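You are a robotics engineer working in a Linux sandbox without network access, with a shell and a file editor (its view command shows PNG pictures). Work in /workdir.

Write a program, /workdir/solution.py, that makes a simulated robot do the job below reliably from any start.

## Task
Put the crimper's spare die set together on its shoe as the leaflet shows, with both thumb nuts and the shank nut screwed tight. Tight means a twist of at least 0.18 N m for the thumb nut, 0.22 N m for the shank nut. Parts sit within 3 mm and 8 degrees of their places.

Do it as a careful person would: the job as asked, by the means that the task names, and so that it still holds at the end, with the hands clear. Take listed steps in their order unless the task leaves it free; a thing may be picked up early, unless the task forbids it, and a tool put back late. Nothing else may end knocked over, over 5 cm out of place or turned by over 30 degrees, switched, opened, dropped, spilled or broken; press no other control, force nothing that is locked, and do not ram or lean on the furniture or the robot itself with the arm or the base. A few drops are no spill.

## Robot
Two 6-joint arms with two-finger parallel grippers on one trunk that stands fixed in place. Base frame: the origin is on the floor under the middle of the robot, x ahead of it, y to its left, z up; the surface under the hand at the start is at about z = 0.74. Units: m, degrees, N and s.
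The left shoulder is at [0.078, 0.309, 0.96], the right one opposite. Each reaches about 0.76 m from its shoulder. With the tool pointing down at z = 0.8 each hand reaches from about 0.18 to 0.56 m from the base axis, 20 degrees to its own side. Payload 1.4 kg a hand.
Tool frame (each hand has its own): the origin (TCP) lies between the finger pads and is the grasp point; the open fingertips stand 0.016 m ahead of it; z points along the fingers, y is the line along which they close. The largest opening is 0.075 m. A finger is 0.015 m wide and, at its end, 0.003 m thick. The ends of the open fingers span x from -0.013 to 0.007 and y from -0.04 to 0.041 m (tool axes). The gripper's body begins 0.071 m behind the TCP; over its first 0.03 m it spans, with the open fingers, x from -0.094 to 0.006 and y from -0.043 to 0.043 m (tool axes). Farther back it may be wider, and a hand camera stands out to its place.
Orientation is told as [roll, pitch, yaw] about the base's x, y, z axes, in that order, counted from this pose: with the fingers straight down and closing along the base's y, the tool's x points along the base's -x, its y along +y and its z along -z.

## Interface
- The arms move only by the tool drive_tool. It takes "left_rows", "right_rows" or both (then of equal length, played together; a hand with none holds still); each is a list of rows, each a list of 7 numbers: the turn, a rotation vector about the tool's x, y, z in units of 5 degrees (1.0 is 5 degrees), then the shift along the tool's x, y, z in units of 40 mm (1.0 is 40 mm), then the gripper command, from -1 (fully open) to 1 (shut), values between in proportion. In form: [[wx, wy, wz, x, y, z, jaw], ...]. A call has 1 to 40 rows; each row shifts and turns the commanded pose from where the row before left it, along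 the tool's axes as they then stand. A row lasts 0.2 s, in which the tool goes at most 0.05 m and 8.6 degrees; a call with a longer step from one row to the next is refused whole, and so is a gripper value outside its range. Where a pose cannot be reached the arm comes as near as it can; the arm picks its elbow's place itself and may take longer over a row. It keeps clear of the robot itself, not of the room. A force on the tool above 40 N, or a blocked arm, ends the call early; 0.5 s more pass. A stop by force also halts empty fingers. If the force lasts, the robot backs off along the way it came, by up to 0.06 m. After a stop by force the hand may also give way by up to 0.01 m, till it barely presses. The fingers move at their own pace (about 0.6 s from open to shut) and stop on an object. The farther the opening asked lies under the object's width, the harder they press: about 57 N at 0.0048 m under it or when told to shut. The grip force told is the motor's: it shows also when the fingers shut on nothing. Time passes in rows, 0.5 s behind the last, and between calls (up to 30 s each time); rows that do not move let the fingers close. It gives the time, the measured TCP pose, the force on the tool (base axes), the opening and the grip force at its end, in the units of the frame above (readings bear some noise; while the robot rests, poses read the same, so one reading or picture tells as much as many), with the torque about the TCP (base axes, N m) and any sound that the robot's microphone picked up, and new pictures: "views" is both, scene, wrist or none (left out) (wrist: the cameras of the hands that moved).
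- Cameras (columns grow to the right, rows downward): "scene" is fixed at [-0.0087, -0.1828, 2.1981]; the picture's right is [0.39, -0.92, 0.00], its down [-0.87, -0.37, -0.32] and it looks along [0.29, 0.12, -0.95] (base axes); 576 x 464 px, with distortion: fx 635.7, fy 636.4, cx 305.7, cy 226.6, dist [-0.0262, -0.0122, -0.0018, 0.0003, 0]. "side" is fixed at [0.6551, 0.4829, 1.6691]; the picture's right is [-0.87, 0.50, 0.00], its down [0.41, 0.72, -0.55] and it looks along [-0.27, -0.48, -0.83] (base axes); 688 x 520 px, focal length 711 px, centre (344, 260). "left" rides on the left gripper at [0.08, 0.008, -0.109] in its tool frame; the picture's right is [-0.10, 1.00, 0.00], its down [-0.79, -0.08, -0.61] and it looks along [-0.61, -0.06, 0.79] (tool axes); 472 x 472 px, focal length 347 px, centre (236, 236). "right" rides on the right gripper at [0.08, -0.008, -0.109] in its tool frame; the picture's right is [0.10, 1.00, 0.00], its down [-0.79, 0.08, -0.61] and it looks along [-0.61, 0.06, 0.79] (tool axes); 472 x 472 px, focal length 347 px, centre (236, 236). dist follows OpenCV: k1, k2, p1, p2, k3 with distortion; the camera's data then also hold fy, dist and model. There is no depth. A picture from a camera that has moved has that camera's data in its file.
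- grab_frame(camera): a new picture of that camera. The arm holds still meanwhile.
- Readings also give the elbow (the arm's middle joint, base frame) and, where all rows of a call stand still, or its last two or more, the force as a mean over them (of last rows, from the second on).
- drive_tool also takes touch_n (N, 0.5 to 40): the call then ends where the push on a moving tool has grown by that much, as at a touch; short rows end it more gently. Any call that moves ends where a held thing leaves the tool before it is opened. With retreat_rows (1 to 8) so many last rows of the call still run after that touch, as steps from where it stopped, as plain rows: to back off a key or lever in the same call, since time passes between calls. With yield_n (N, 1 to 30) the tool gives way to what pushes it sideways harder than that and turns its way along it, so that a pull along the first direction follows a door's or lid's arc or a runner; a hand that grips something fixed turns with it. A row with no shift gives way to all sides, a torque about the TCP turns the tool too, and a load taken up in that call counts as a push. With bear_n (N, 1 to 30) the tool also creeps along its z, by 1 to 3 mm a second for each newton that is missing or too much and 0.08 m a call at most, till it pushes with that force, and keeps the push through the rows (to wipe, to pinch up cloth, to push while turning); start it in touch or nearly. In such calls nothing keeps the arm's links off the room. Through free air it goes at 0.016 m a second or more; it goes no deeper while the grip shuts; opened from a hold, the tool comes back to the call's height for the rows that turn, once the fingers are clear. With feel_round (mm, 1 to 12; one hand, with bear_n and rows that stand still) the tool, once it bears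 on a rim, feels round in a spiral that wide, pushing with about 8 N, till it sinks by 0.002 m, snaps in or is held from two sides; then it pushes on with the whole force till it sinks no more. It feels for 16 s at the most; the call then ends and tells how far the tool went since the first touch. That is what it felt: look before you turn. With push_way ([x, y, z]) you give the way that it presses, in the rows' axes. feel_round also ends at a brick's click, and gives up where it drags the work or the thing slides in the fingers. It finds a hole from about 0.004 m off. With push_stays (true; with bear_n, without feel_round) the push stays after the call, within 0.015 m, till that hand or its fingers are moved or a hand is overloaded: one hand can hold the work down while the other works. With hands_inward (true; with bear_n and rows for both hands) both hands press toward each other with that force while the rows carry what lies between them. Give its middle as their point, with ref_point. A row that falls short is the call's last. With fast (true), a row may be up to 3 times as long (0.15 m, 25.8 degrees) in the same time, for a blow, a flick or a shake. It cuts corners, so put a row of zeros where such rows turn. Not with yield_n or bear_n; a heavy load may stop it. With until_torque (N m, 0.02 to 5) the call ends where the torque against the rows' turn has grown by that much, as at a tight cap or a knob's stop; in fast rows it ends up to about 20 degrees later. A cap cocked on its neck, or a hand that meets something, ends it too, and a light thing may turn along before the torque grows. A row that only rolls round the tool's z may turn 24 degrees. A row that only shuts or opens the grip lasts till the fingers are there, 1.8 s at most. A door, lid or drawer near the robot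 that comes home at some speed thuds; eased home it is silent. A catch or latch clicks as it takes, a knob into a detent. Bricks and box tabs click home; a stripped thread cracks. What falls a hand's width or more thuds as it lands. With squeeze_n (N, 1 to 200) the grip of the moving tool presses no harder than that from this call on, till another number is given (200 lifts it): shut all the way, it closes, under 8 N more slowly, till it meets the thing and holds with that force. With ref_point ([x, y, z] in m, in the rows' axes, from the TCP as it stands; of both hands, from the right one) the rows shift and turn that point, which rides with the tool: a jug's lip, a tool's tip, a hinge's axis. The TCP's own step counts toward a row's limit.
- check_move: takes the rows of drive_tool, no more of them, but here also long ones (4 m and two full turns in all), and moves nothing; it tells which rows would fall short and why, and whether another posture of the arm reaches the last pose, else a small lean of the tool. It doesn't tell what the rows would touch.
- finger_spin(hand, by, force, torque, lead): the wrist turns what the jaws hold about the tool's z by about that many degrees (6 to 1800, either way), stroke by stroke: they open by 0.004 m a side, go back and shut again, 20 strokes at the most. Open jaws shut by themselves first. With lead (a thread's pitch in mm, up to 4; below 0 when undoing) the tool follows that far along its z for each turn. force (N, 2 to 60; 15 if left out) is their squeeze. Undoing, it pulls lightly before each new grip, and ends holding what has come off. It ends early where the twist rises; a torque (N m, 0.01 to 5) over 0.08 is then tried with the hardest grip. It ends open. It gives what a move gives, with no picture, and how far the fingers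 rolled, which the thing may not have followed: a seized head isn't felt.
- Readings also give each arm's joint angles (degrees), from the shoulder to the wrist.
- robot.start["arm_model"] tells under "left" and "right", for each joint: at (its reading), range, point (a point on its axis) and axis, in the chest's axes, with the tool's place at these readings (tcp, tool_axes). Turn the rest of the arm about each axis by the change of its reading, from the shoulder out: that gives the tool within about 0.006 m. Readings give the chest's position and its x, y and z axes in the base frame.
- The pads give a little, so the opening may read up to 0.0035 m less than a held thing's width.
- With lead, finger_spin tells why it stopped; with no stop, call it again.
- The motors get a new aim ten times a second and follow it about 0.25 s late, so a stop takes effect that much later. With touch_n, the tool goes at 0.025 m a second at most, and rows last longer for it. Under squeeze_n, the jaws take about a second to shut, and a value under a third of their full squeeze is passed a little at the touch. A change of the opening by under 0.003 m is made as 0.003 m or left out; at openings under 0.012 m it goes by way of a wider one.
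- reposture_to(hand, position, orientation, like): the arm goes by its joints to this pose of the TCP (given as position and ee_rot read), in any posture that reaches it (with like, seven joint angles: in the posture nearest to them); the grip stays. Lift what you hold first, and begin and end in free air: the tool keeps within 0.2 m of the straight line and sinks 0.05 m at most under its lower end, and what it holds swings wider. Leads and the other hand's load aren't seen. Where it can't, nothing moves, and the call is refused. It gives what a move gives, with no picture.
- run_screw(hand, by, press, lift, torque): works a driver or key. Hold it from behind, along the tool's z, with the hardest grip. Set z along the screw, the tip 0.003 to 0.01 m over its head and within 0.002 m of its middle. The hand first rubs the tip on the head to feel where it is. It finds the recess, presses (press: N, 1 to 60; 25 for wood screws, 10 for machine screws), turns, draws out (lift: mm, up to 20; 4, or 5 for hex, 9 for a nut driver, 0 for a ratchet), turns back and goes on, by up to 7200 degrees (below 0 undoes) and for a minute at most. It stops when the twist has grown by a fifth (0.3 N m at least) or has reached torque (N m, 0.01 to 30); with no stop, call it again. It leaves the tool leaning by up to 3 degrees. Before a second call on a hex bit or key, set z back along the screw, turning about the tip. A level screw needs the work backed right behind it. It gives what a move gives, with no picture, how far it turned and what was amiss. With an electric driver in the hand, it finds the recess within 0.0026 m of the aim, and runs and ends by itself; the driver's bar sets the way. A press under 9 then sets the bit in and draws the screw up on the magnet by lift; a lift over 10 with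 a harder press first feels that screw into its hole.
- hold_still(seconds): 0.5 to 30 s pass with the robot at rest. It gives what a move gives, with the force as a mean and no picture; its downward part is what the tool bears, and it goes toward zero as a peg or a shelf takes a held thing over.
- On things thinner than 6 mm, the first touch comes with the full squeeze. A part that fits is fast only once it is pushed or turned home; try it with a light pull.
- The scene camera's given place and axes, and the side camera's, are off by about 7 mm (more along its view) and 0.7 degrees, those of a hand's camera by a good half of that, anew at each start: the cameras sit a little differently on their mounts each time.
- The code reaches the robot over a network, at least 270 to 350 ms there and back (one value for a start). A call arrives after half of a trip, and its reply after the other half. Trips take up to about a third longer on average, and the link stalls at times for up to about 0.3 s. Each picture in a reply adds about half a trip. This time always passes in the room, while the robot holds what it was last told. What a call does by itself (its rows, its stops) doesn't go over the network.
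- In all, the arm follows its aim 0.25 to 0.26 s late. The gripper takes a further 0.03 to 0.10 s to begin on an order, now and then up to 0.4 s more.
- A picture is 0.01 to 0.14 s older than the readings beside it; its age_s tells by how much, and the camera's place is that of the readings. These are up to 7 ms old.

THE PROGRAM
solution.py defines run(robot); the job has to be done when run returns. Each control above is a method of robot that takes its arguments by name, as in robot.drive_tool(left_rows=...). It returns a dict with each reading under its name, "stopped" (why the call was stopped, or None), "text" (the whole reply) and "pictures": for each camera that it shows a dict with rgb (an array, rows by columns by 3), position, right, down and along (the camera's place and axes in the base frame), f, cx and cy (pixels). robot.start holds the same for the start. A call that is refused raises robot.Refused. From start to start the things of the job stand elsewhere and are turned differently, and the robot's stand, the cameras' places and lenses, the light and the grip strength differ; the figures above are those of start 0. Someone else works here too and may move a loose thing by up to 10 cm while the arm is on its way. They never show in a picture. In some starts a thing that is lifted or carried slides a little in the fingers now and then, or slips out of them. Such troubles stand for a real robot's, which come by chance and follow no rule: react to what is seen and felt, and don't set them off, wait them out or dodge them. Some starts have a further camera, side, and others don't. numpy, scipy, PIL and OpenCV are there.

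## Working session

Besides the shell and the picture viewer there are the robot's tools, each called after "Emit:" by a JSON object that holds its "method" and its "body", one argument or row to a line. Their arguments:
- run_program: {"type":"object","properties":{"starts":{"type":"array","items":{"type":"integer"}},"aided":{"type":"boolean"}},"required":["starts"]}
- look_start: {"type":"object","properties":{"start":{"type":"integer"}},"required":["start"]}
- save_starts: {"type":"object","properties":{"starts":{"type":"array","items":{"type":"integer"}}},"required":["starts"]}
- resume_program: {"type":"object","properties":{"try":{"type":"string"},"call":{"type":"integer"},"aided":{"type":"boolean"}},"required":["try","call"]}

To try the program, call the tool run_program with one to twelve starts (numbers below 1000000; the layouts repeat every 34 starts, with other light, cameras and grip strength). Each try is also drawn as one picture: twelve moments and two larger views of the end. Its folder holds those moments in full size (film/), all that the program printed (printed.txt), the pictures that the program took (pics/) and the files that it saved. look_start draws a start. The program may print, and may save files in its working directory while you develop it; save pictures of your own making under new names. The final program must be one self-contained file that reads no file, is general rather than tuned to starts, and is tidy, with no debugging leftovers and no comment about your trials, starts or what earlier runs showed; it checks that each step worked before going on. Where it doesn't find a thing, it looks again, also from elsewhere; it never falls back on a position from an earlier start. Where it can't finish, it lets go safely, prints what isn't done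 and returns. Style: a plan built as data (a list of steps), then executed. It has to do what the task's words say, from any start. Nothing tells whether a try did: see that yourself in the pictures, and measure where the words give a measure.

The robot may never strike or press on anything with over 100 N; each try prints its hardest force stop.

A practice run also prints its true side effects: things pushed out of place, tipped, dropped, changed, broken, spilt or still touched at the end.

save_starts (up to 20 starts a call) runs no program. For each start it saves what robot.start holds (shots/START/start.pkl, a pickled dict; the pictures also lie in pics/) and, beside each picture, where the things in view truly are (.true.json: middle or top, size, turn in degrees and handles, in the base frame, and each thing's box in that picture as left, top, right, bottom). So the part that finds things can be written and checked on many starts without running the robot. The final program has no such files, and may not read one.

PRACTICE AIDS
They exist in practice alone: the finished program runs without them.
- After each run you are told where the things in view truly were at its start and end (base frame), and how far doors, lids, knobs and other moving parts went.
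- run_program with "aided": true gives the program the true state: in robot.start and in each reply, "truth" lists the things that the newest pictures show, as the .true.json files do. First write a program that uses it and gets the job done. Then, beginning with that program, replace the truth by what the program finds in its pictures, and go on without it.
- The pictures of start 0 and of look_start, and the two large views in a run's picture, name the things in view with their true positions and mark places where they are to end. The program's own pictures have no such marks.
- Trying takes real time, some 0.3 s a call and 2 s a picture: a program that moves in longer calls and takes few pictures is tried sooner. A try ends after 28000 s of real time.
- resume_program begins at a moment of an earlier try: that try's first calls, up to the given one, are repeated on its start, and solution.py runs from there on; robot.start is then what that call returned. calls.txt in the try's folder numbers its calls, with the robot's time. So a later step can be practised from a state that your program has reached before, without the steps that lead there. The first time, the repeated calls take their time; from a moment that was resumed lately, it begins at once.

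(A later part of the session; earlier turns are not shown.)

```bash
cd /workdir && cat parts/50_arm.py parts/55_terrain.py parts/60_world.py
```

```text
# ------------------------------------------------------------------ arms

def axes_pose(shot):
    u, _, vt = np.linalg.svd(np.c_[shot["right"], shot["down"], shot["along"]])
    return pose(u @ vt, shot["position"])


def read_pose(reply, side):
    R = Rotation.from_euler("xyz", reply[side + "_ee_rot"], degrees=True).as_matrix() @ FINGERS_DOWN
    return pose(R, reply[side + "_position"])


class Arm:
    """Drives one arm along paths of true joint angles.

    Its joints are springs with friction, so the commanded pose leads the wanted one by what friction,
    the load and any push take up, and by a trim for what the arm was last found to be off.
    """

    OPEN = 0.075
    FRICTION = np.array([0.23, 0.7, 0.42, 0.35, 0.36, 0.36]) * DEG
    STIFFNESS = np.array([80, 80, 80, 10, 10, 10.0])
    NIMBLE = np.array([0, 0, 0, 1, 1, 0])

    def __init__(self, robot, side, filter, pair):
        self.robot, self.side, self.filter, self.pair = robot, side, filter, pair
        self.reply, self.held, self.pinch, self.calibrated = robot.start, None, None, False
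        self.opening, self.width = self.OPEN, robot.start[side + "_width"]
        self.joints = filter.add(Joints(side, inverse(side, read_pose(self.reply, side))), Joints.PRIOR)
        self.camera = filter.add(Frame())
        mount = invert(read_pose(self.reply, side)) @ axes_pose(robot.start["pictures"][side])
        filter.attach(self.camera, self.joints, mount, recast(spread((3, 3, 7), 0.3), mount[:3, :3]))
        self._start_afresh()

    def _start_afresh(self):
        self.command, self.sure = read_pose(self.reply, self.side), False
        self.goal, self.lead, self.trim = self.joints.reading, np.zeros(6), np.zeros(6)

    def make_sure(self):
        """Set the commanded pose outright, so that it is known again."""
        if not self.sure:
            angles = Rotation.from_matrix(self.command[:3, :3] @ FINGERS_DOWN).as_euler("xyz", degrees=True)
            self.note(self.robot.reposture_to(hand=self.side, position=self.command[:3, 3].tolist(),
                                              orientation=angles.tolist()))
            self.sure = True

    @property
    def pose(self):
        return self.joints.pose

    @property
    def wanted(self):
        return self.joints.true(self.goal, self.joints.heading)

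    @property
    def gripping(self):
        return self.width / MM > self.pinch.width - 4.5

    def solve(self, T, margin=1.0):
        """True joint angles for the tool at T, or None if that is not within reach by margin degrees."""
        q = inverse(self.side, T)
        if q is not None:
            reading = self.joints.reading_for(q)
            if (np.minimum(reading - JOINT_LOW, JOINT_HIGH - reading) > margin * DEG).all():
                return q
        return None

    def reach(self, T):
        q = self.solve(T)
        if q is None:
            raise Trouble(f"the {self.side} arm does not reach")
        return q

    def _rows_to(self, reading, push, twist):
        """Rows that hold the arm at reading, pressing down by push (N) and turning left by twist (N m)."""
        T, points, axes = chain(self.side, reading)
        weight = self.held.kind.weight if self.held else 0.0
        torques = np.cross(axes, T[:3, 3] - points)[:, 2] * (weight - push) + axes[:, 2] * twist
        q = reading + self.FRICTION * self.lead + self.trim + torques / self.STIFFNESS
        step = gap(forward(self.side, np.clip(q, JOINT_LOW, JOINT_HIGH)), self.command)
        count = int(max(length(step[:3]) / 0.048, length(step[3:]) / (8.3 * DEG))) + 1
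        self.goal = reading
        return [self._row(step / count) for _ in range(count)]

    def _row(self, step):
        """The row for a step of the commanded pose, rounded as the robot rounds it."""
        back = self.command[:3, :3].T
        turn, shift = np.round(back @ step[3:] / DEG, 2), np.round(back @ step[:3] / MM, 1)
        self.command = self.command @ pose(rotation(turn * DEG), shift * MM)
        return [*(turn / 5).tolist(), *(shift / 40).tolist(), float(1 - 2 * self.opening / self.OPEN)]

    def rows(self, path, pace=1.0, push=0.0, twist=0.0):
        """Rows through the joint angles of path; at pace 1 the tool goes about 0.2 m a second."""
        rows = []
        for end in path:
            start = self.wanted
            step = gap(forward(self.side, end), forward(self.side, start))
            size = max(length(step[:3]) / 0.04, length(step[3:]) / (7 * DEG), max(abs(end - start)) / (8 * DEG))
            moving = abs(end - start) > 0.06 * DEG
            self.lead[moving] = self.joints.heading[moving] = np.sign(end - start)[moving]
            for q in np.linspace(start, end, int(size / pace) + 2)[1:]:
                rows += self._rows_to(self.joints.reading_for(q, self.joints.heading), push, twist)
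        return rows

    def pause(self, count=1):
        return [self._row(np.zeros(6))] * count

    def fingers(self, opening):
        self.opening = min(opening, self.OPEN)
        return self.pause()

    def relax(self):
        """Rows that stop any push and leave the arm where it is."""
        self.lead, self.trim = np.zeros(6), np.zeros(6)
        return self._rows_to(self.joints.reading, self.held.kind.weight if self.held else 0.0, 0.0)

    def attempt(self, rows, **options):
        """Play rows; gives the reason if they were cut short, which resets the commanded poses of both arms."""
        for first in range(0, len(rows), 40):
            self.note(self.robot.drive_tool(**{self.side + "_rows": rows[first:first + 40]}, views="none", **options))
            if self.reply["stopped"] or any("out of reach" in key for key in self.reply):
                for arm in self.pair:
                    arm.note(self.reply)
                    arm._start_afresh()
                return self.reply["stopped"] or "out of reach"
        return None

    def drive(self, rows, **options):
        reason = self.attempt(rows, **options)
        if reason:
            raise Trouble(f"the {self.side} arm stopped: {reason}")

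    def note(self, reply):
        self.reply, self.width = reply, reply[self.side + "_width"]
        reading = inverse(self.side, read_pose(reply, self.side))
        self.filter.moved(self.joints, self.joints.reading if reading is None else reading)

    def move(self, path, pace=1.0, learn=0.0):
        """Go through free air, and add the share learn of what the arm is then off to the trim."""
        self.drive(self.rows(path, pace) + self.pause())
        self.trim = np.clip(self.trim + learn * (self.goal - self.joints.reading), -2.5 * DEG, 2.5 * DEG)

    @property
    def tip(self):
        """The point that is steered, in the tool's frame: the foot of what is held, or else the TCP."""
        return self.held.T[:3, 3] if self.held else np.zeros(3)

    def inch(self, shift):
        """Shift the tip a little on the level, by the joints that stick least."""
        T, points, axes = chain(self.side, self.joints.q)
        levers = np.cross(axes, apply(T, self.tip) - points)[:, :2].T
        step = self.NIMBLE * (np.linalg.pinv(levers * self.NIMBLE) @ shift)
        turning = (step * self.lead <= 0) & (abs(step) > 0.05 * DEG)
        self.trim = np.where(turning, self.joints.reading + step - self.goal, self.trim + 0.8 * step)
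        self.lead[turning] = self.joints.heading[turning] = np.sign(step)[turning]
        self.drive(self._rows_to(self.goal, 0.0, 0.0) + self.pause())

    def picture(self):
        """A picture with the fingers masked; the first ones tell how the camera sits on the hand."""
        picture = Picture(self.robot.grab_frame(camera=self.side)["pictures"][self.side])
        if not self.calibrated:
            match = picture.locate(fingers_shape(self.width), *self.filter.expect(self.joints, self.camera))
            self.calibrated = match.support > 0.68
            if self.calibrated:
                self.filter.update(self.joints, self.camera, match)
        picture.free = ~picture.silhouette(fingers_shape(self.width), invert(self.camera.T), 2)
        return picture


# ------------------------------------------------------------------ obstacles

def hand_points():
    """Points on the hand, as three sets: one finger at no opening, the rest of the hand, and a unit ball."""
    outside = [(-7, 3, 16), (7, 3, 16), (-14, 4, 8), (7, 4, 8), (-29, 6, -10), (7, 7, -10),
               (-50, 10, -32), (8, 16, -32), (-94, 14, -57), (9, 34, -57)]
    tip, root = ([(x, y, z) for x, thick, z in corners for y in (0, thick)] for corners in (outside[:6], outside[4:]))
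    camera = [(x, y, z) for x, z in ((89, -100), (102, -121), (84, -136), (66, -114)) for y in (-23, 23)]
    body = (Shape(1).block((-98, 12), (-46, 46), (-100, -55)).round_solid(((36, -200), (36, -100)), -44)
            .solid(camera).block((-20, 70), (-12, 12), (-135, -113)))
    ball = np.array([p for p in itertools.product((-1, 0, 1), repeat=3) if any(p)], float)
    return (np.vstack([Solid(tip).skin(4), Solid(root).skin(9)]), body.skin(16),
            ball / np.linalg.norm(ball, axis=1, keepdims=True))


FINGERTIP = 16
FINGER, HAND_BODY, BALL = hand_points()


def hand_at(opening):
    finger = FINGER + Y * opening / 2
    return np.vstack([finger, finger * (1, -1, 1), HAND_BODY])


class Terrain:
    """The height of everything on the table, mapped again with each of several margins around it."""

    CORNER, CELLS = np.array([0.0, -0.85]), (1050, 1700)
    MARGINS = (2, 3, 5, 8, 12, 20, 32)
    DECK_EDGE, DECK_TOP = 0.15, 0.9

    def __init__(self, things):
        heights = np.full(self.CELLS, TABLE, np.float32)
        heights[:int(self.DECK_EDGE / MM)] = self.DECK_TOP
        for thing in things:
            for solid in thing.shape.solids:
                self._draw(heights, solid, thing.pose)
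        self.maps = []
        for grown in range(1, self.MARGINS[-1] + 1):
            brush = cv2.getStructuringElement(cv2.MORPH_CROSS if grown % 2 else cv2.MORPH_RECT, (3, 3))
            heights = cv2.dilate(heights, brush)
            if grown in self.MARGINS:
                self.maps.append(heights)

    def _draw(self, heights, solid, T):
        cells = np.round((apply(T, solid.corners)[:, :2] - self.CORNER) / MM).astype(np.int32)
        low, high = np.maximum(cells.min(axis=0), 0), np.minimum(cells.max(axis=0) + 1, self.CELLS)
        if (high <= low).any():
            return
        mask = np.zeros(high - low, np.uint8)
        cv2.fillConvexPoly(mask, cv2.convexHull(np.ascontiguousarray((cells - low)[:, ::-1], np.int32)), 1)
        x, y = (np.mgrid[low[0]:high[0], low[1]:high[1]].T * MM + self.CORNER).T
        top = np.full(x.shape, apply(T, solid.corners)[:, 2].max())
        for a, b, c, d in solid.planes @ invert(T):
            if c > 0.3:
                top = np.minimum(top, -(a * x + b * y + d) / c)
        window = heights[low[0]:high[0], low[1]:high[1]]
        window[:] = np.maximum(window, top * mask)

    def _cells(self, points):
        return tuple(np.clip(np.round((points[:, :2] - self.CORNER) / MM), 0, np.array(self.CELLS) - 1).astype(int).T)

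    def height(self, points, margin):
        """The highest ground within margin mm of each point."""
        return self.maps[self.MARGINS.index(margin)][self._cells(points)]

    def clearance(self, points):
        """The widest margin (mm) that all these points keep."""
        rows, columns = self._cells(points)
        z = points[:, 2]
        for margin, heights in zip(self.MARGINS[::-1], self.maps[::-1]):
            near = z < heights[rows, columns] + margin * MM
            if not near.any():
                return margin
            rows, columns, z = rows[near], columns[near], z[near]
        return 0

    def room(self, side, q, points, floor=0.0):
        """The clearance of an arm at q whose hand, with its load, is made of points and is to stay above floor."""
        T, joints, _ = chain(side, q)
        if (points @ T[2, :3]).min() + T[2, 3] < floor:
            return 0
        centres = [joints[4], joints[3], 0.7 * joints[3] + 0.3 * joints[2], 0.4 * joints[3] + 0.6 * joints[2]]
        return self.clearance(np.vstack([apply(T, points)] + [centre + 0.045 * BALL for centre in centres]))


# ------------------------------------------------------------------ the world

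class Thing(Frame):
    """A thing that was seen keeps its last pose when it is no longer known to be there."""

    def __init__(self, kind, T=np.eye(4)):
        super().__init__()
        self.kind, self.shape, self.T, self.match = kind, kind.shape, T, None
        self.seen = self.known = self.seated = self.given_up = False

    @property
    def middle(self):
        return apply(self.pose, self.kind.middle)


class World:
    """The things on the table, all placed in the shoe's frame, and the cameras that look at them."""

    SKIDS = (spread((0.05, 0.05, 0), (0, 0, 0.05)), spread((3, 3, 0), (0, 0, 3)))
    SHIFTS = (spread((0.08, 0.08, 0.05), 0.08), spread((3, 3, 1.5), (3, 3, 8)))
    SLIDES = (spread((0.3, 0.05, 0.3), (0.2, 0.7, 0.2)), spread((3, 0.1, 3), (1.5, 6, 1.5)), spread((7, 0.5, 7), (5, 20, 5)))

    def __init__(self, robot):
        self.robot, self.filter, self.arms, self.mishaps = robot, Filter(), [], []
        self.arms.extend(Arm(robot, side, self.filter, self.arms) for side in ARM_BASE)
        self.things = [self.filter.add(Thing(kind)) for kind in FIXTURES + PARTS]
        self.shoe = self.things[0]
        self.scene = self.filter.add(Frame())
        self.filter.attach(self.scene, None, axes_pose(robot.start["pictures"]["scene"]), spread(9, 0.7))

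    def all(self, kind):
        return [thing for thing in self.things if thing.kind is kind]

    def known(self, kinds):
        return [thing for thing in self.things if thing.kind in kinds and thing.known]

    def missing(self, kinds):
        return [thing for thing in self.things if thing.kind in kinds and not thing.known]

    def loose(self):
        return [part for part in self.known(PARTS) if not part.seated]

    def terrain(self, without=(), more=()):
        left_out = [*without, *(arm.held for arm in self.arms)]
        return Terrain([thing for thing in self.things if thing.seen and thing not in left_out] + list(more))

    def misgiving(self, arm, T):
        """What it costs to bring the tool near to a pose in which something has gone wrong for this arm."""
        return sum(3 * np.exp(-np.sum(((T - U) / (0.8, 0.8, 0.8, 0.1)) ** 2)) for other, U in self.mishaps if other is arm)

    def put(self, thing, T, covariance):
        """Note that thing lies at T in the base frame."""
        parent = None if thing is self.shoe else self.shoe
        back = invert(parent.pose) if parent else np.eye(4)
        if thing.kind.round:
            spinless = np.eye(6) - np.outer(np.r_[0, 0, 0, T[:3, 2]], np.r_[0, 0, 0, T[:3, 2]])
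            covariance = spinless @ covariance @ spinless
        self.filter.attach(thing, parent, back @ T, recast(covariance, back[:3, :3]))
        thing.seen, thing.known, thing.given_up = True, True, False

    def in_front_of(self, shape, T, camera, besides=None):
        """The known things that may hide a shape at T from the camera, with their poses before it."""
        def cone(shape, T):
            corners = apply(T, shape.corners)
            middle = corners.mean(axis=0)
            radius = np.linalg.norm(corners - middle, axis=1).max()
            return middle / length(middle), np.arcsin(min(1.0, radius / length(middle)))

        back, (way, angle), others = invert(camera.pose), cone(shape, T), []
        for thing in self.things:
            if thing.known and thing is not besides:
                other_way, other_angle = cone(thing.shape, back @ thing.pose)
                if np.arccos(np.clip(way @ other_way, -1, 1)) < angle + other_angle:
                    others.append((thing.shape, back @ thing.pose))
        return others

    def _slacks(self, thing):
        """How far a thing may have moved in its parent's frame since it was last seen, the likeliest first."""
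        if thing is self.shoe:
            return [np.zeros((6, 6))]
        if thing.kind in FIXTURES:
            return self.SKIDS
        if thing.parent is self.shoe:
            shifts = self.SHIFTS[:1] if thing.seated else self.SHIFTS
            return [recast(shift, lever=-thing.T[:3, :3] @ thing.kind.middle) for shift in shifts]
        return [recast(slide, lever=thing.T[:3, 3] - Z * 0.01) for slide in self.SLIDES]

    def measure(self, thing, picture, camera):
        """Fit a known thing in a picture and learn from that; one that plainly is not there is no longer known."""
        T, covariance = self.filter.expect(thing, camera)
        while thing.shape.roughness * MM * picture.focal[0] > 1.4 * max(length(apply(T, thing.kind.middle)), 0.1):
            picture = picture.halved
        others = self.in_front_of(thing.shape, T, camera, thing)
        shown, best = len(picture.visible(thing.shape, T, others)), None
        if shown < 20:
            return
        needed = 0.42 if any(arm.held is thing for arm in self.arms) else 0.5
        for slack in self._slacks(thing):
            doubt = covariance + recast(slack, T[:3, :3] @ thing.T[:3, :3].T)
            match = picture.locate(thing.shape, T, doubt, others)
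            miss, worth = gap(match.T, T), match.support * min(1.0, 1.1 * match.count / shown)
            if worth > needed and miss @ np.linalg.solve(doubt + spread(0.3, 0.3), miss) < 30:
                thing.match, best, needed = match, slack, worth + 0.1
                if worth > 0.72:
                    break
            needed = max(needed, 0.5)
        if thing.match:
            self.filter.loosen(thing, best)
            self.filter.update(thing, camera, thing.match)
        elif thing.parent is self.shoe and not thing.seated and T[2, 3] < 0.35:
            thing.known = shown < 0.6 * len(thing.shape.outline(invert(T)[:3, 3]))

    def look(self, arm):
        """Take a picture and measure everything known that it shows, the largest things first."""
        picture, back = arm.picture(), invert(arm.camera.pose)
        shown = {}
        for thing in self.things:
            thing.match = None
            if thing.known and thing.kind is not LEAFLET and length(apply(back, thing.middle)) < 0.5:
                shown[thing] = len(picture.visible(thing.shape, back @ thing.pose)) * thing.shape.spacing
        for thing in sorted(shown, key=lambda thing: -shown[thing] * (3 if thing is self.shoe else 1)):
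            if shown[thing]:
                self.measure(thing, picture, arm.camera)
        return picture

    def overview(self):
        return Picture(self.robot.grab_frame(camera="scene")["pictures"]["scene"])
```

```bash
cd /workdir && cat parts/70_planner.py parts/75_routes.py parts/78_scout.py
```

```text
# ------------------------------------------------------------------ planning

@dataclass(eq=False)
class Seat:
    """A place for a part: at T in the frame of a thing.

    The part is clear of everything entry mm above it and counts as in below sunk mm.  It may be let go
    at the heights in drops, and has to be centred to within play mm.
    """
    on: Thing
    T: np.ndarray
    entry: float = 0.0
    sunk: float = np.inf
    drops: tuple = (0,)
    play: float = 2.0

    @property
    def pose(self):
        return self.on.pose @ self.T


@dataclass
class Hold:
    """One way for an arm to have a part in its fingers at one place; turn is one of the part's symmetries."""
    cost: float
    arm: Arm
    grip: Grip
    turn: np.ndarray
    opening: float
    drop: float


class Planner:
    """Finds the cheapest series of picks and placings that takes a part to its seat."""

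    CRAMPED = {2: 2.5, 3: 1.2, 5: 0.4, 8: 0.1}
    REGRIP = 3.0
    SPOTS = ((0.34, 0.0), (0.36, -0.22), (0.36, 0.22))

    def __init__(self, world, part, without=(), more=()):
        self.world, self.part, self.kind = world, part, part.kind
        self.terrain = world.terrain([part, *without], more)

    @staticmethod
    def strain(arm, q):
        """What it costs to work near the end of a joint's range or with a straight elbow."""
        reading = arm.joints.reading_for(q)
        slack = np.minimum(reading - JOINT_LOW, JOINT_HIGH - reading) / DEG
        return (np.maximum(0, 1 - slack / (12, 12, 34, 10, 12, 15)) ** 2).sum() * 8

    def grazes(self, T, grip, hand):
        """Whether a hand on its way to a grip would touch the part itself, which lies at T."""
        far = (invert(T) @ backed(T @ grip.T, 5000))[:3, 3]
        return self.kind.shape.hides(far, apply(grip.T, hand), MM).any()

    def holds(self, T, gaps, rise, drops=(0,), care=1.0, grips=None, arms=None):
        """For each arm and grip, the best way to hold the part at T and to rise from there."""
        tries = {}
        for part, grip in itertools.product(self.kind.equivalents(T), grips or self.kind.grips):
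            tool = part @ grip.T
            tilt = np.arctan2(-tool[2, 0], -tool[2, 2]) / DEG
            if -45 < tilt < 72 and abs(tool[2, 1]) < 0.6:
                for arm in arms or self.world.arms:
                    q = arm.solve(tool, 3)
                    if q is not None:
                        cost = care * ((tilt - 5) / 40) ** 2 + self.strain(arm, q) + 0.1 * q[5] ** 2 + grip.cost / 2
                        tries.setdefault((arm, grip), []).append((cost + self.world.misgiving(arm, tool), part))
        holds = {}
        for (arm, grip), entries in tries.items():
            best = None
            for (cost, part), drop in itertools.product(sorted(entries, key=lambda entry: entry[0]), drops):
                cost += 0.1 * drop
                risen = None if best and cost >= best.cost else arm.solve(raised(part @ grip.T, rise), 3)
                if risen is None:
                    continue
                cost += 0.25 * self.strain(arm, risen)
                q = arm.solve(raised(part @ grip.T, drop))
                for spare in gaps if q is not None else ():
                    opening = (grip.pinch.width + 2 * spare) * MM
                    room = self.terrain.room(arm.side, q, hand_at(opening))
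                    total = cost + self.CRAMPED.get(room, 0) + 0.2 * (gaps[0] - spare)
                    if room and (not best or total < best.cost) and (grips or not self.grazes(part, grip, hand_at(opening))):
                        best = Hold(total, arm, grip, invert(T) @ part, opening, drop)
            if best:
                holds[arm, grip] = best
        return holds

    def picks(self):
        return self.holds(self.part.pose, (9, 5.5, 3.5), 45)

    def placings(self, seat, **choice):
        return self.holds(seat.pose, (8, 5, 3), seat.entry + 30, seat.drops, 2 if seat.entry else 1, **choice)

    def free_seats(self, rests=()):
        """Poses in which the part could be laid down on free table, in one of rests or else as it lies best."""
        shoe = self.world.shoe.pose
        x, y = np.mgrid[-0.4:0.4:0.01, -0.17:0.05:0.01]
        points = apply(shoe, np.c_[x.ravel(), y.ravel(), np.zeros(x.size)])
        crowding = sum(self.terrain.height(points + offset * reach, 32) > TABLE + MM
                       for offset in BALL[BALL[:, 2] == 0] for reach in (0.005, 0.04, 0.07))
        for spot, rest in itertools.product(self.SPOTS, rests or self.kind.rests[:2 if self.kind.round else 1]):
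            places = points[np.argsort(np.linalg.norm(points[:, :2] - spot, axis=1) + 0.02 * crowding)[:150]]
            alike = self.kind.round and abs(rest[2, 2]) > 0.95
            for yaw in range(0, 1 if alike else 360 if self.kind.round else 180, 30):
                skin = apply(turned(Z, yaw) @ rest, self.kind.shape.points)
                free = (place for place in places if self.terrain.height(skin + place, 12).max() < TABLE + MM)
                for place in itertools.islice(free, 1):
                    yield Seat(self.world.shoe, invert(shoe) @ shifted(*place) @ turned(Z, yaw) @ rest)

    def placing(self, arm, seat):
        """The seat and the hold for the part as it now sits in the fingers.

        If seat cannot be reached, that is free table, where the part comes down askew if there is no other way.
        """
        grips = [Grip(invert(self.part.T), arm.pinch, 0.0)]
        askew = [self.kind.grounded(tool_axes(-75, tilt) @ self.part.T[:3, :3]) for tilt in (10, 35)]
        for seats in ([seat] if seat else [], self.free_seats(), self.free_seats(askew)):
            options = [(each, hold) for each in seats for hold in self.placings(each, grips=grips, arms=[arm]).values()]
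            if options:
                return min(options, key=lambda option: option[1].cost)
        raise Trouble(f"no place to put the {self.kind.name} down")

    def first_transfer(self, goal):
        """The first pick of the best series to goal (to some other free place without one), and where it leads."""
        picks, last = self.picks(), self.placings(goal) if goal else {}
        queue, order = [], itertools.count()

        def extend(cost, picks, seat, places, first):
            keys = [key for key in picks if key in places]
            if keys:
                key = min(keys, key=lambda key: picks[key].cost + places[key].cost)
                heapq.heappush(queue, (cost + picks[key].cost + places[key].cost, next(order), seat,
                                       first or (picks[key], seat)))

        extend(0.0, picks, goal, last, None)
        if queue and queue[0][0] < min(hold.cost for hold in picks.values()) + self.REGRIP + 1:
            return queue[0][3]
        stops = {seat: self.placings(seat) for seat in (self.free_seats() if picks and (last or not goal) else ())
                 if goal or length(gap(seat.pose, self.part.pose)[:2]) > 0.08}
        for seat, places in stops.items():
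            extend(self.REGRIP, picks, seat, places, None)
        while queue:
            cost, _, seat, first = heapq.heappop(queue)
            if seat is goal or not goal:
                return first
            if seat in stops:
                picks = stops.pop(seat)
                extend(cost, picks, goal, last, first)
                for other, places in stops.items():
                    extend(cost + self.REGRIP, picks, other, places, first)
        raise Blocked(f"no way to take the {self.kind.name} to its place")


def in_the_way(world, part, goal, staying):
    """A loose part, not one of staying, that has to be moved before part can get to goal."""
    ends = [part.middle, goal.pose[:3, 3]] if goal else [part.middle]
    others = sorted((other for other in world.loose() if other not in staying),
                    key=lambda other: min(length(other.middle - end) for end in ends))
    for count, other in enumerate(others, 1):
        with suppress(Blocked):
            Planner(world, part, without=others[:count]).first_transfer(goal)
            return other
    return None


def walled_in(world, part, ghosts):
    """Whether a part would be much harder to pick up with the ghosts of other parts in their places."""
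    def cost(more):
        return min((hold.cost for hold in Planner(world, part, world.loose(), more).picks().values()), default=99)

    later = cost(ghosts)
    return later > 3 and later > cost(()) + 2


# ------------------------------------------------------------------ getting about

def load_points(arm):
    """The hand as it is now, with what it holds."""
    points = hand_at(max(arm.opening, arm.width))
    return np.vstack([points, apply(arm.held.T, arm.held.shape.points)]) if arm.held else points


def route(arm, terrain, goal, margin, floor):
    """Joint angles that lead the arm to goal: straight up out of the things, across, and straight down."""
    points = load_points(arm)

    def room(q):
        return terrain.room(arm.side, q, points, floor)

    def climb(q):
        steps, start = [q], forward(arm.side, q)
        while room(steps[-1]) < margin and len(steps) < 10:
            higher = arm.solve(raised(start, 15 * len(steps)))
            if higher is None:
                break
            steps.append(higher)
        return steps

    def least_room(a, b):
        return min(room(q) for q in np.linspace(a, b, int(max(abs(b - a)) / (2 * DEG)) + 2))

    up, down = climb(arm.wanted), climb(goal)[::-1]
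    a, b = up[-1], down[0]
    needed = min(margin * 0.6, room(a), room(b))
    detours = np.random.default_rng(0).normal(size=(150, 6)) * (12, 15, 15, 15, 0, 0) * DEG
    vias = [a + share * (b - a) + detour - np.array([0, 8, 0, 0, 0, 0]) * DEG
            for share, detour in zip(itertools.cycle((0.2, 0.5, 0.8)), detours)]
    vias = [via for via in vias if arm.solve(forward(arm.side, via)) is not None]
    if least_room(a, b) >= needed:
        return up[1:] + down
    for via in sorted(vias, key=lambda via: length((via - a)[:4]) + length((via - b)[:4])):
        if room(via) >= needed and least_room(a, via) >= needed and least_room(via, b) >= needed:
            return up[1:] + [via] + down
    raise Trouble(f"no free way for the {arm.side} arm")


def viewpoint(terrain, target, arms, distances, margin, floor, avoid):
    """An arm and its joint angles from which its camera sees target well, unlike from the poses in avoid."""
    sight = np.array([-np.sin(19 * DEG), 0, np.cos(19 * DEG)])
    options = []
    for arm in arms:
        outward = np.arctan2(*(target - ARM_BASE[arm.side])[1::-1]) / DEG
        for turn, tilt, distance in itertools.product(range(-90, 91, 30), range(-15, 46, 10), distances):
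            R = tool_axes(outward + turn, tilt)
            T = pose(R, target - R @ (arm.camera.T[:3, 3] + distance * sight))
            q = arm.solve(T, 3)
            if q is not None:
                alike = sum(max(0.0, 1 - length(gap(T, U)[3:]) / (50 * DEG)) for U in avoid)
                cost = (tilt / 35) ** 2 + (turn / 90) ** 2 + 12 * distance + 0.3 * length(q - arm.wanted) + 4 * alike
                options.append((cost, arm, q, apply(T, arm.camera.T[:3, 3])))
    points = hand_at(Arm.OPEN)
    for _, arm, q, eye in sorted(options, key=lambda option: option[0]):
        line = np.linspace(target, eye, 60)
        line = line[np.linalg.norm(line - target, axis=1) > 0.035]
        if terrain.room(arm.side, q, points, floor) >= margin and terrain.clearance(line) >= 3:
            return arm, q
    raise Trouble("no place to look from")


class Scout:
    """Moves the arms about and looks for things."""

    NEAR = (0.2, 0.25, 0.31, 0.38, 0.45)

    def __init__(self, robot):
        self.world = World(robot)
        self.busy, self.margin = list(self.world.arms), 32

    @property
    def floor(self):
        """An empty hand travels above the parts, in case one of them is not where it was."""
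        return TABLE + (0.12 if self.world.missing(PARTS) else 0.055)

    def follow(self, arm, q):
        if not arm.held:
            arm.make_sure()
        arm.trim = np.zeros(6)
        arm.move(route(arm, self.world.terrain(), q, self.margin, 0.0 if arm.held else self.floor))

    def park(self, besides=None):
        for arm in [arm for arm in self.busy if arm is not besides]:
            self.follow(arm, np.array([80 if arm.side == "left" else -80, 0, 100, 76, 0, 0]) * DEG)
            self.busy.remove(arm)

    def travel(self, arm, q):
        """Go to q through free air, with the other arm out of the way."""
        self.park(besides=arm)
        self.busy = [arm]
        self.follow(arm, q)

    def view(self, target, arms=None, distances=NEAR, avoid=()):
        """Look at a point from close by; gives the finder for that picture and the tool's pose."""
        arm, q = viewpoint(self.world.terrain(), target, arms or self.world.arms, distances, self.margin, self.floor, avoid)
        self.travel(arm, q)
        if arm.opening < Arm.OPEN:
            arm.drive(arm.fingers(Arm.OPEN) + arm.pause(3))
        return Finder(self.world, self.world.look(arm), arm.camera), arm.pose

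    def lookouts(self):
        """Finders for pictures of the whole bench: from the scene camera, then from each raised hand."""
        self.park()
        yield Finder(self.world, self.world.overview(), self.world.scene)
        for arm, tilt in itertools.product(self.world.arms, (35, 55)):
            inward = -1 if arm.side == "left" else 1
            self.travel(arm, arm.reach(pose(tool_axes(20 * inward, tilt), (0.36, -0.15 * inward, 1.08))))
            yield Finder(self.world, arm.picture(), arm.camera)

    def survey(self):
        """Find the shoe and what else is fixed, and let each arm learn its errors on the shoe."""
        world = self.world
        for finder in self.lookouts():
            finder.discover([SHOE], 0.6)
            if world.shoe.known:
                finder.discover([LEAFLET], 0.45)
                finder.discover_large()
            if not world.missing([SHOE, LEAFLET]):
                break
        if not world.shoe.known:
            raise Trouble("the shoe is not to be seen")
        for arm in world.arms:
            earlier = []
            while len(earlier) < 2 or len(earlier) < 5 and not (arm.calibrated and world.shoe.match):
                earlier.append(self.view(world.shoe.middle, [arm], self.NEAR[1 if earlier else 2:], earlier)[1])
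            if not (arm.calibrated and world.shoe.match):
                raise Trouble(f"the {arm.side} hand's camera does not make out the shoe")
        self.margin = 20

    def places_to_search(self, effort):
        """Where the missing parts were, what the scene camera cannot explain, and at last the whole bench."""
        world = self.world
        yield from [thing.middle for thing in world.missing(PARTS) if thing.seen]
        self.park()
        leads = Finder(world, world.overview(), world.scene, effort > 0).leads()
        yield from sorted(leads, key=lambda place: place[1])
        yield from [holder.middle + 0.04 * Z for holder in world.known([HOLDER]) if world.missing([PILLAR])]
        if effort > 1:
            for x, y in itertools.product(np.arange(-0.6, 0.61, 0.12), np.arange(-0.15, 0.3, 0.1)):
                yield apply(world.shoe.pose, np.array([x, y, 0.015]))

    def explained(self, place):
        return any(np.linalg.norm((apply(thing.pose, thing.shape.points) - place)[:, :2], axis=1).min() < 5 * MM
                   for thing in self.world.known([REST, *PARTS]))

    def search(self, needed):
        """Look about until every part is known, from new sides and less strictly in each round.

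        A part that cannot be found is not looked for again until its kind is needed.
        """
        world, earlier = self.world, []

        def sought():
            return [part for part in world.missing(PARTS) if part.kind is needed or not part.given_up]

        for effort, trust in enumerate((0.6, 0.55, 0.51)):
            looked, places = [], self.places_to_search(effort)
            while sought() and (place := next(places, None)) is not None:
                if effort == 0 and self.explained(place) or any(length(place - other) < 0.03 for other in looked):
                    continue
                looked.append(place)
                try:
                    finder, tool = self.view(place, avoid=[T for where, T in earlier if length(where - place) < 0.05])
                except Trouble:
                    continue
                earlier.append((place, tool))
                finder.thorough = effort > 0 or any(part.seen for part in sought())
                finder.discover_large()
                finder.discover_pillars()
                finder.discover(PARTS, trust)
        for part in sought():
            part.given_up = True

    def inspect(self, part):
        """Make sure of a part from close by; one that fits poorly is forgotten, to be found afresh."""
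        earlier = []
        while part.known and len(earlier) < 3:
            earlier.append(self.view(part.middle, avoid=earlier)[1])
            if part.match and part.match.support > 0.62 - 0.04 * len(earlier):
                return
        part.known = False
        raise Trouble(f"the {part.kind.name} is not where it was")
```

```bash
cd /workdir && cat parts/80_worker.py parts/85_screwing.py
```

```text
# ------------------------------------------------------------------ handling

class Worker(Scout):
    """Picks parts up and puts them down."""

    SWING = np.array([0.04, 0, 0, 0, 0.04, 0.06]) * DEG

    @staticmethod
    def rise(arm, mm, pace=0.4):
        """Go straight up as far as the arm reaches."""
        T = forward(arm.side, arm.wanted)
        path = (arm.solve(raised(T, height), 0) for height in np.linspace(0, mm, int(mm / 12) + 2)[1:])
        arm.move(list(itertools.takewhile(lambda q: q is not None, path)), pace)

    def glide(self, arm, target, within, sight):
        """Come down to target(), on a slant so that no joint has to turn back, and centre there."""
        def stage(above):
            return arm.reach(raised(target(), above)) - self.SWING * above

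        arm.move([stage(20), stage(13)], 0.5, 0.6)
        sight()
        arm.move([stage(6)], 0.4, 0.5)
        arm.move([stage(0)], 0.4)
        sight()
        self.centre(arm, target, within)

    @staticmethod
    def centre(arm, target, within):
        for _ in range(4):
            miss = (apply(target(), arm.tip) - apply(arm.pose, arm.tip))[:2]
            if length(miss) < within * MM:
                break
            arm.inch(miss)

    @staticmethod
    def descend(arm, target, height):
        """Bring the open fingers from height mm above target() down to it."""
        arm.move([arm.reach(backed(target(), each)) for each in np.linspace(height, 2, 3)[1:]], 0.4)
        for _ in range(4):
            left = gap(arm.pose, target())[2] / MM
            if abs(left) < 1.2:
                break
            arm.move([arm.reach(raised(forward(arm.side, arm.wanted), -np.clip(left, -3, 3)))], 0.4)

    def pick(self, part, hold):
        arm, world, planned = hold.arm, self.world, part.pose
        in_part = hold.turn @ hold.grip.T

        def target():
            return part.pose @ in_part

        def sight():
            world.look(arm)
            step = gap(part.pose, planned)
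            if not part.match or length(step[:3]) > 15 * MM or length(step[3:]) > 12 * DEG:
                raise Trouble(f"the {part.kind.name} is not where it was")

        fingertips = apply(target(), hand_at(hold.opening))[:, 2].min()
        clear = (apply(part.pose, part.shape.corners)[:, 2].max() - fingertips) / MM + 3
        spare = (hold.opening / MM - hold.grip.pinch.width) / 2
        self.travel(arm, arm.reach(raised(backed(target(), clear), 30)))
        arm.opening = hold.opening
        sight()
        self.glide(arm, lambda: backed(target(), clear), min(spare / 3, 1.5), sight)
        self.descend(arm, target, clear)
        part.T = part.T @ hold.turn
        self.grasp(arm, part, hold.grip.pinch)
        self.rise(arm, 40)
        self.check_hold(arm)

    def grasp(self, arm, part, pinch):
        """Shut the fingers on a part, which squares it up between them."""
        arm.pinch, spare = pinch, arm.opening
        arm.drive(arm.relax() + arm.pause() + arm.fingers(0.0) + arm.pause(2), squeeze_n=200)
        if not arm.gripping or arm.width / MM > pinch.width + 2:
            arm.drive(arm.fingers(spare) + arm.pause(2))
            raise Trouble(f"the {part.kind.name} is not between the fingers")
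        T = invert(arm.pose) @ part.pose
        centre = np.array(pinch.centre) * MM
        across = np.cross(Y, np.cross(T[:3, 2], Y)) if pinch.round else Y
        now = T[:3, 2] if pinch.round else T[:3, :3] @ pinch.axis
        R = rotation(np.cross(now, across / length(across))) @ T[:3, :3]
        T = pose(R, apply(T, centre) * (1, 0, 1) - R @ centre)
        self.world.filter.attach(part, arm.joints, T, recast(spread((0.8, 0.3, 0.8), (1, 2, 1)), lever=-R @ centre))
        arm.held = part

    def check_hold(self, arm):
        """Look how the part sits in the fingers."""
        for _ in range(2):
            if arm.gripping:
                self.world.look(arm)
                if arm.held.match:
                    return
        raise Trouble(f"the {arm.held.kind.name} has slipped")

    def release(self, arm, opening):
        part, rows = arm.held, arm.relax()
        self.world.put(part, part.pose, spread(1.5, 2))
        arm.held = None
        arm.drive(rows + arm.fingers(opening) + arm.pause(2))

    @staticmethod
    def stir(arm, T, radius, push):
        """Rows that circle once about T, pressing lightly."""
        angles = np.linspace(0, 2.5 * np.pi, 11)
        circle = [shifted(*(radius * MM * np.array([np.cos(a), np.sin(a)]))) @ T for a in angles] if radius else []
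        return arm.rows([arm.reach(U) for U in [T, *circle, T]], 0.3, push) + arm.pause()

    def work_in(self, arm, target, lowest, radii):
        """Press the held part down to lowest mm above target(), stirring it where it sticks; gives its height."""
        def height():
            return gap(arm.pose, target())[2] / MM

        for radius in radii:
            before = np.inf
            while lowest + 1 < height() < before - 1.5:
                before = height()
                arm.drive(self.stir(arm, raised(target(), max(before - 7, lowest - 3)), radius, 1.0))
                dev('in', radius, height())
        return height()

    def place(self, seat, hold):
        """Bring the held part over its seat and down into it, and let go."""
        arm, part = hold.arm, hold.arm.held
        planned = part.T[:3, 2]

        def target():
            return seat.pose @ hold.turn @ invert(part.T)

        def sight():
            self.check_hold(arm)
            if length(part.T[:3, 2] - planned) > 12 * DEG:
                raise Trouble(f"the {part.kind.name} has turned in the fingers")

        self.travel(arm, arm.reach(raised(target(), seat.entry + 27)))
        sight()
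        for _ in range(4):
            self.glide(arm, lambda: raised(target(), seat.entry + 3.5), seat.play, sight)
            dev('over', gap(arm.pose, target()) / U6)
            height = self.work_in(arm, target, hold.drop, (0, 2, 3.5) if seat.entry else (0, 0))
            if height < max(seat.sunk, hold.drop + 1):
                break
            arm.drive(arm.relax())
            self.rise(arm, seat.entry + 16 - height)
        else:
            raise Trouble(f"the {part.kind.name} does not go in")
        self.release(arm, hold.opening)
        if seat.entry:
            self.world.put(part, seat.pose @ hold.turn, spread((0.7, 0.7, 4), (1.5, 1.5, 3)))
        self.rise(arm, 40)
        self.world.look(arm)

    def transfer(self, part, goal, waiting=()):
        """Take a part to goal or to the next stop on its way there, or else move a part that hinders that."""
        self.inspect(part)
        planner = Planner(self.world, part)
        try:
            hold, seat = planner.first_transfer(goal)
        except Blocked:
            other = in_the_way(self.world, part, goal, (*waiting, part))
            if other is None:
                part.known = False
                raise
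            return self.transfer(other, None, (*waiting, part))
        dev_plan(self, part, hold, seat is goal)
        self.pick(part, hold)
        seat, hold = planner.placing(hold.arm, seat)
        dev_plan(self, part, hold, seat is goal)
        self.place(seat, hold)

    def set_down(self, arm):
        """Lower what the arm holds onto free table by touch, however it sits in the fingers."""
        part = arm.held
        seat, hold = Planner(self.world, part).placing(arm, None)
        T = seat.pose @ hold.turn @ invert(part.T)
        self.travel(arm, arm.reach(raised(T, 30)))
        self.work_in(arm, lambda: T, -10, (0, 0))
        self.release(arm, hold.opening)
        part.known = False

    def recover(self):
        """Get the hands empty and up, after whatever went wrong."""
        for arm in list(self.busy):
            arm.drive(arm.relax() + arm.pause())
            if arm.held and arm.width > 2 * MM:
                self.set_down(arm)
            elif arm.held:
                below = arm.held.pose
                self.world.put(arm.held, raised(below, (TABLE - below[2, 3]) / MM), spread(30, 30))
                arm.held.known, arm.held = False, None
            elif arm.opening < arm.width - 2 * MM:
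                arm.drive(arm.fingers(arm.width + 12 * MM) + arm.pause(2))
            self.rise(arm, 40)


# ------------------------------------------------------------------ screwing

class Screwer:
    """Turns a nut that stands on its thread, stroke by stroke, about the upright through it."""

    OVERLAP, SPARE, DRAG = {"thumb nut": (14, 6.5), "shank nut": (23, 11)}, 6, 0.14

    def __init__(self, worker, nut, seat):
        self.worker, self.world, self.nut, self.seat = worker, worker.world, nut, seat
        self.pinch = nut.kind.pinches[0]
        self.opening = (self.pinch.width + 2 * self.SPARE) * MM
        self.arm, self.tilt, self.first, self.last = self._best_sweep()

    def tool(self, heading, tilt):
        top, overlap = self.OVERLAP[self.nut.kind.name]
        R = tool_axes(heading, tilt)
        return pose(R, self.nut.pose[:3, 3] + (Z * (top - overlap) - R @ (tilt / 15, 0, FINGERTIP)) * MM)

    def _best_sweep(self):
        """The arm, tilt and headings that give long strokes without much tilt."""
        terrain, hand, sweeps = self.world.terrain(without=[self.nut]), hand_at(self.opening), []
        for arm, tilt in itertools.product(self.world.arms, range(0, 51, 10)):
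            def works(heading):
                qs = [arm.solve(raised(self.tool(heading, tilt), height), 5) for height in (6, -4, 30)]
                return (all(q is not None and Planner.strain(arm, q) < 2 for q in qs)
                        and terrain.room(arm.side, qs[0], hand) >= 3)

            for possible, run in itertools.groupby(range(150, -151, -10), works):
                headings = list(run)
                if possible:
                    extra = max(0, headings[0] - headings[-1] - 160) / 2
                    first, last = headings[0] - extra, headings[-1] + extra
                    doubt = max(self.world.misgiving(arm, self.tool(heading, tilt)) for heading in headings)
                    sweeps.append((first - last - 1.2 * tilt - 5 * doubt, arm, tilt, first, last))
        best = max(sweeps, key=lambda sweep: sweep[0], default=None)
        if best is None or best[3] - best[4] < 20:
            raise Trouble(f"no room to turn the {self.nut.kind.name}")
        return best[1:]

    def path(self, start, end, height=0.0):
        return [self.arm.reach(raised(self.tool(heading, self.tilt), height))
                for heading in np.linspace(start, end, int(abs(end - start) / 6.5) + 2)[1:]]

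    def target(self):
        return self.tool(self.first, self.tilt)

    def sight(self):
        self.world.filter.loosen(self.nut, spread((0.05, 0.05, 0.5), 0.1))
        self.world.look(self.arm)

    @property
    def heading(self):
        across = self.arm.pose[:3, 1]
        return np.arctan2(-across[0], across[1]) / DEG

    @property
    def twist(self):
        """How hard the nut holds back, by the torque on the wrist's last joint."""
        along = self.arm.pose[:3, 2]
        return self.arm.reply[self.arm.side + "_wrist_torque"] @ along / along[2]

    def come_down(self, look):
        """Bring the open fingers down round the nut, at the first heading."""
        arm = self.arm
        for again in range(3):
            arm.move([arm.reach(raised(self.target(), height)) for height in (12, 8)], 0.5, 0.6)
            if look or again:
                self.sight()
            self.worker.centre(arm, self.target, 2)
            self.worker.descend(arm, self.target, 8)
            miss = gap(arm.pose, self.target())[:3] / MM
            dev('\nz', gap(self.nut.pose, self.seat.pose)[2] / MM, 'take', miss)
            if length(miss[:2]) < 3.5 and miss[2] < 3:
                return
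            self.worker.rise(arm, 20)
        raise Trouble(f"the fingers do not get round the {self.nut.kind.name}")

    def grip(self):
        return self.arm.relax() + self.arm.pause() + self.arm.fingers(0.0) + self.arm.pause(2)

    def check_grip(self):
        if not self.arm.gripping:
            raise Trouble(f"the fingers have come off the {self.nut.kind.name}")

    def stroke(self, rows, start):
        """After these rows, turn from heading start to the end of the sweep; tells whether the nut held back.

        The twist is read twice, as it dips each time the fingers slip over a corner of a tight nut.
        """
        arm = self.arm
        for end in [end for end in (self.last + 13, self.last) if end < start]:
            stopped = arm.attempt(rows + arm.rows(self.path(start, end), 1.0, 1.0) + arm.pause(),
                                  squeeze_n=40, until_torque=0.25)
            dev('end', self.heading, arm.width / MM, gap(arm.pose, self.tool(self.heading, self.tilt))[:3] / MM, self.twist * 100)
            self.check_grip()
            if stopped or self.twist > self.DRAG:
                return True
            rows, start = [], end
        return False

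    def wring(self, torque):
        """Grip hard and turn by small steps for as long as the nut holds back; tells whether it did with that torque."""
        arm = self.arm
        arm.drive(self.grip(), squeeze_n=200)
        start, about, twists = forward(arm.side, arm.wanted), shifted(*self.nut.pose[:3, 3]), []
        for angle in np.arange(2.5, min(self.first - self.last, 60), 2.5):
            self.check_grip()
            arm.drive(arm.rows([arm.reach(about @ turned(Z, -angle) @ invert(about) @ start)], 1.0, 1.0) + arm.pause(2))
            dev('w', self.heading, self.twist * 100)
            twists.append(self.twist)
            if len(twists) > 1 and min(twists[-2:]) > torque:
                return True
            if len(twists) > 3 and np.mean(twists[-3:]) < 0.65 * self.DRAG:
                break
        return False

    def let_go(self):
        arm, heading = self.arm, self.heading
        return arm.relax() + arm.pause() + arm.fingers(self.opening) + arm.pause() + arm.rows(self.path(heading, heading, 14))

    def tighten(self, torque):
        arm, held_back = self.arm, False
        dev('\nSCREW', arm.side, 'tilt', self.tilt, 'sweep', self.first, self.last)
        self.worker.travel(arm, arm.reach(raised(self.target(), 27)))
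        arm.opening, arm.pinch = self.opening, self.pinch
        for count in range(int(14 * 360 / (self.first - self.last))):
            self.come_down(held_back or count % 2 == 0)
            if not held_back:
                held_back = self.stroke(self.grip(), self.first)
            elif self.wring(torque):
                arm.drive(self.let_go())
                self.worker.rise(arm, 15)
                return self.sight()
            elif self.twist < self.DRAG:
                held_back = self.stroke([], self.heading)
            arm.drive(self.let_go() + arm.rows(self.path(self.heading, self.first, 17)), squeeze_n=200)
        raise Trouble(f"the {self.nut.kind.name} does not come tight")
```

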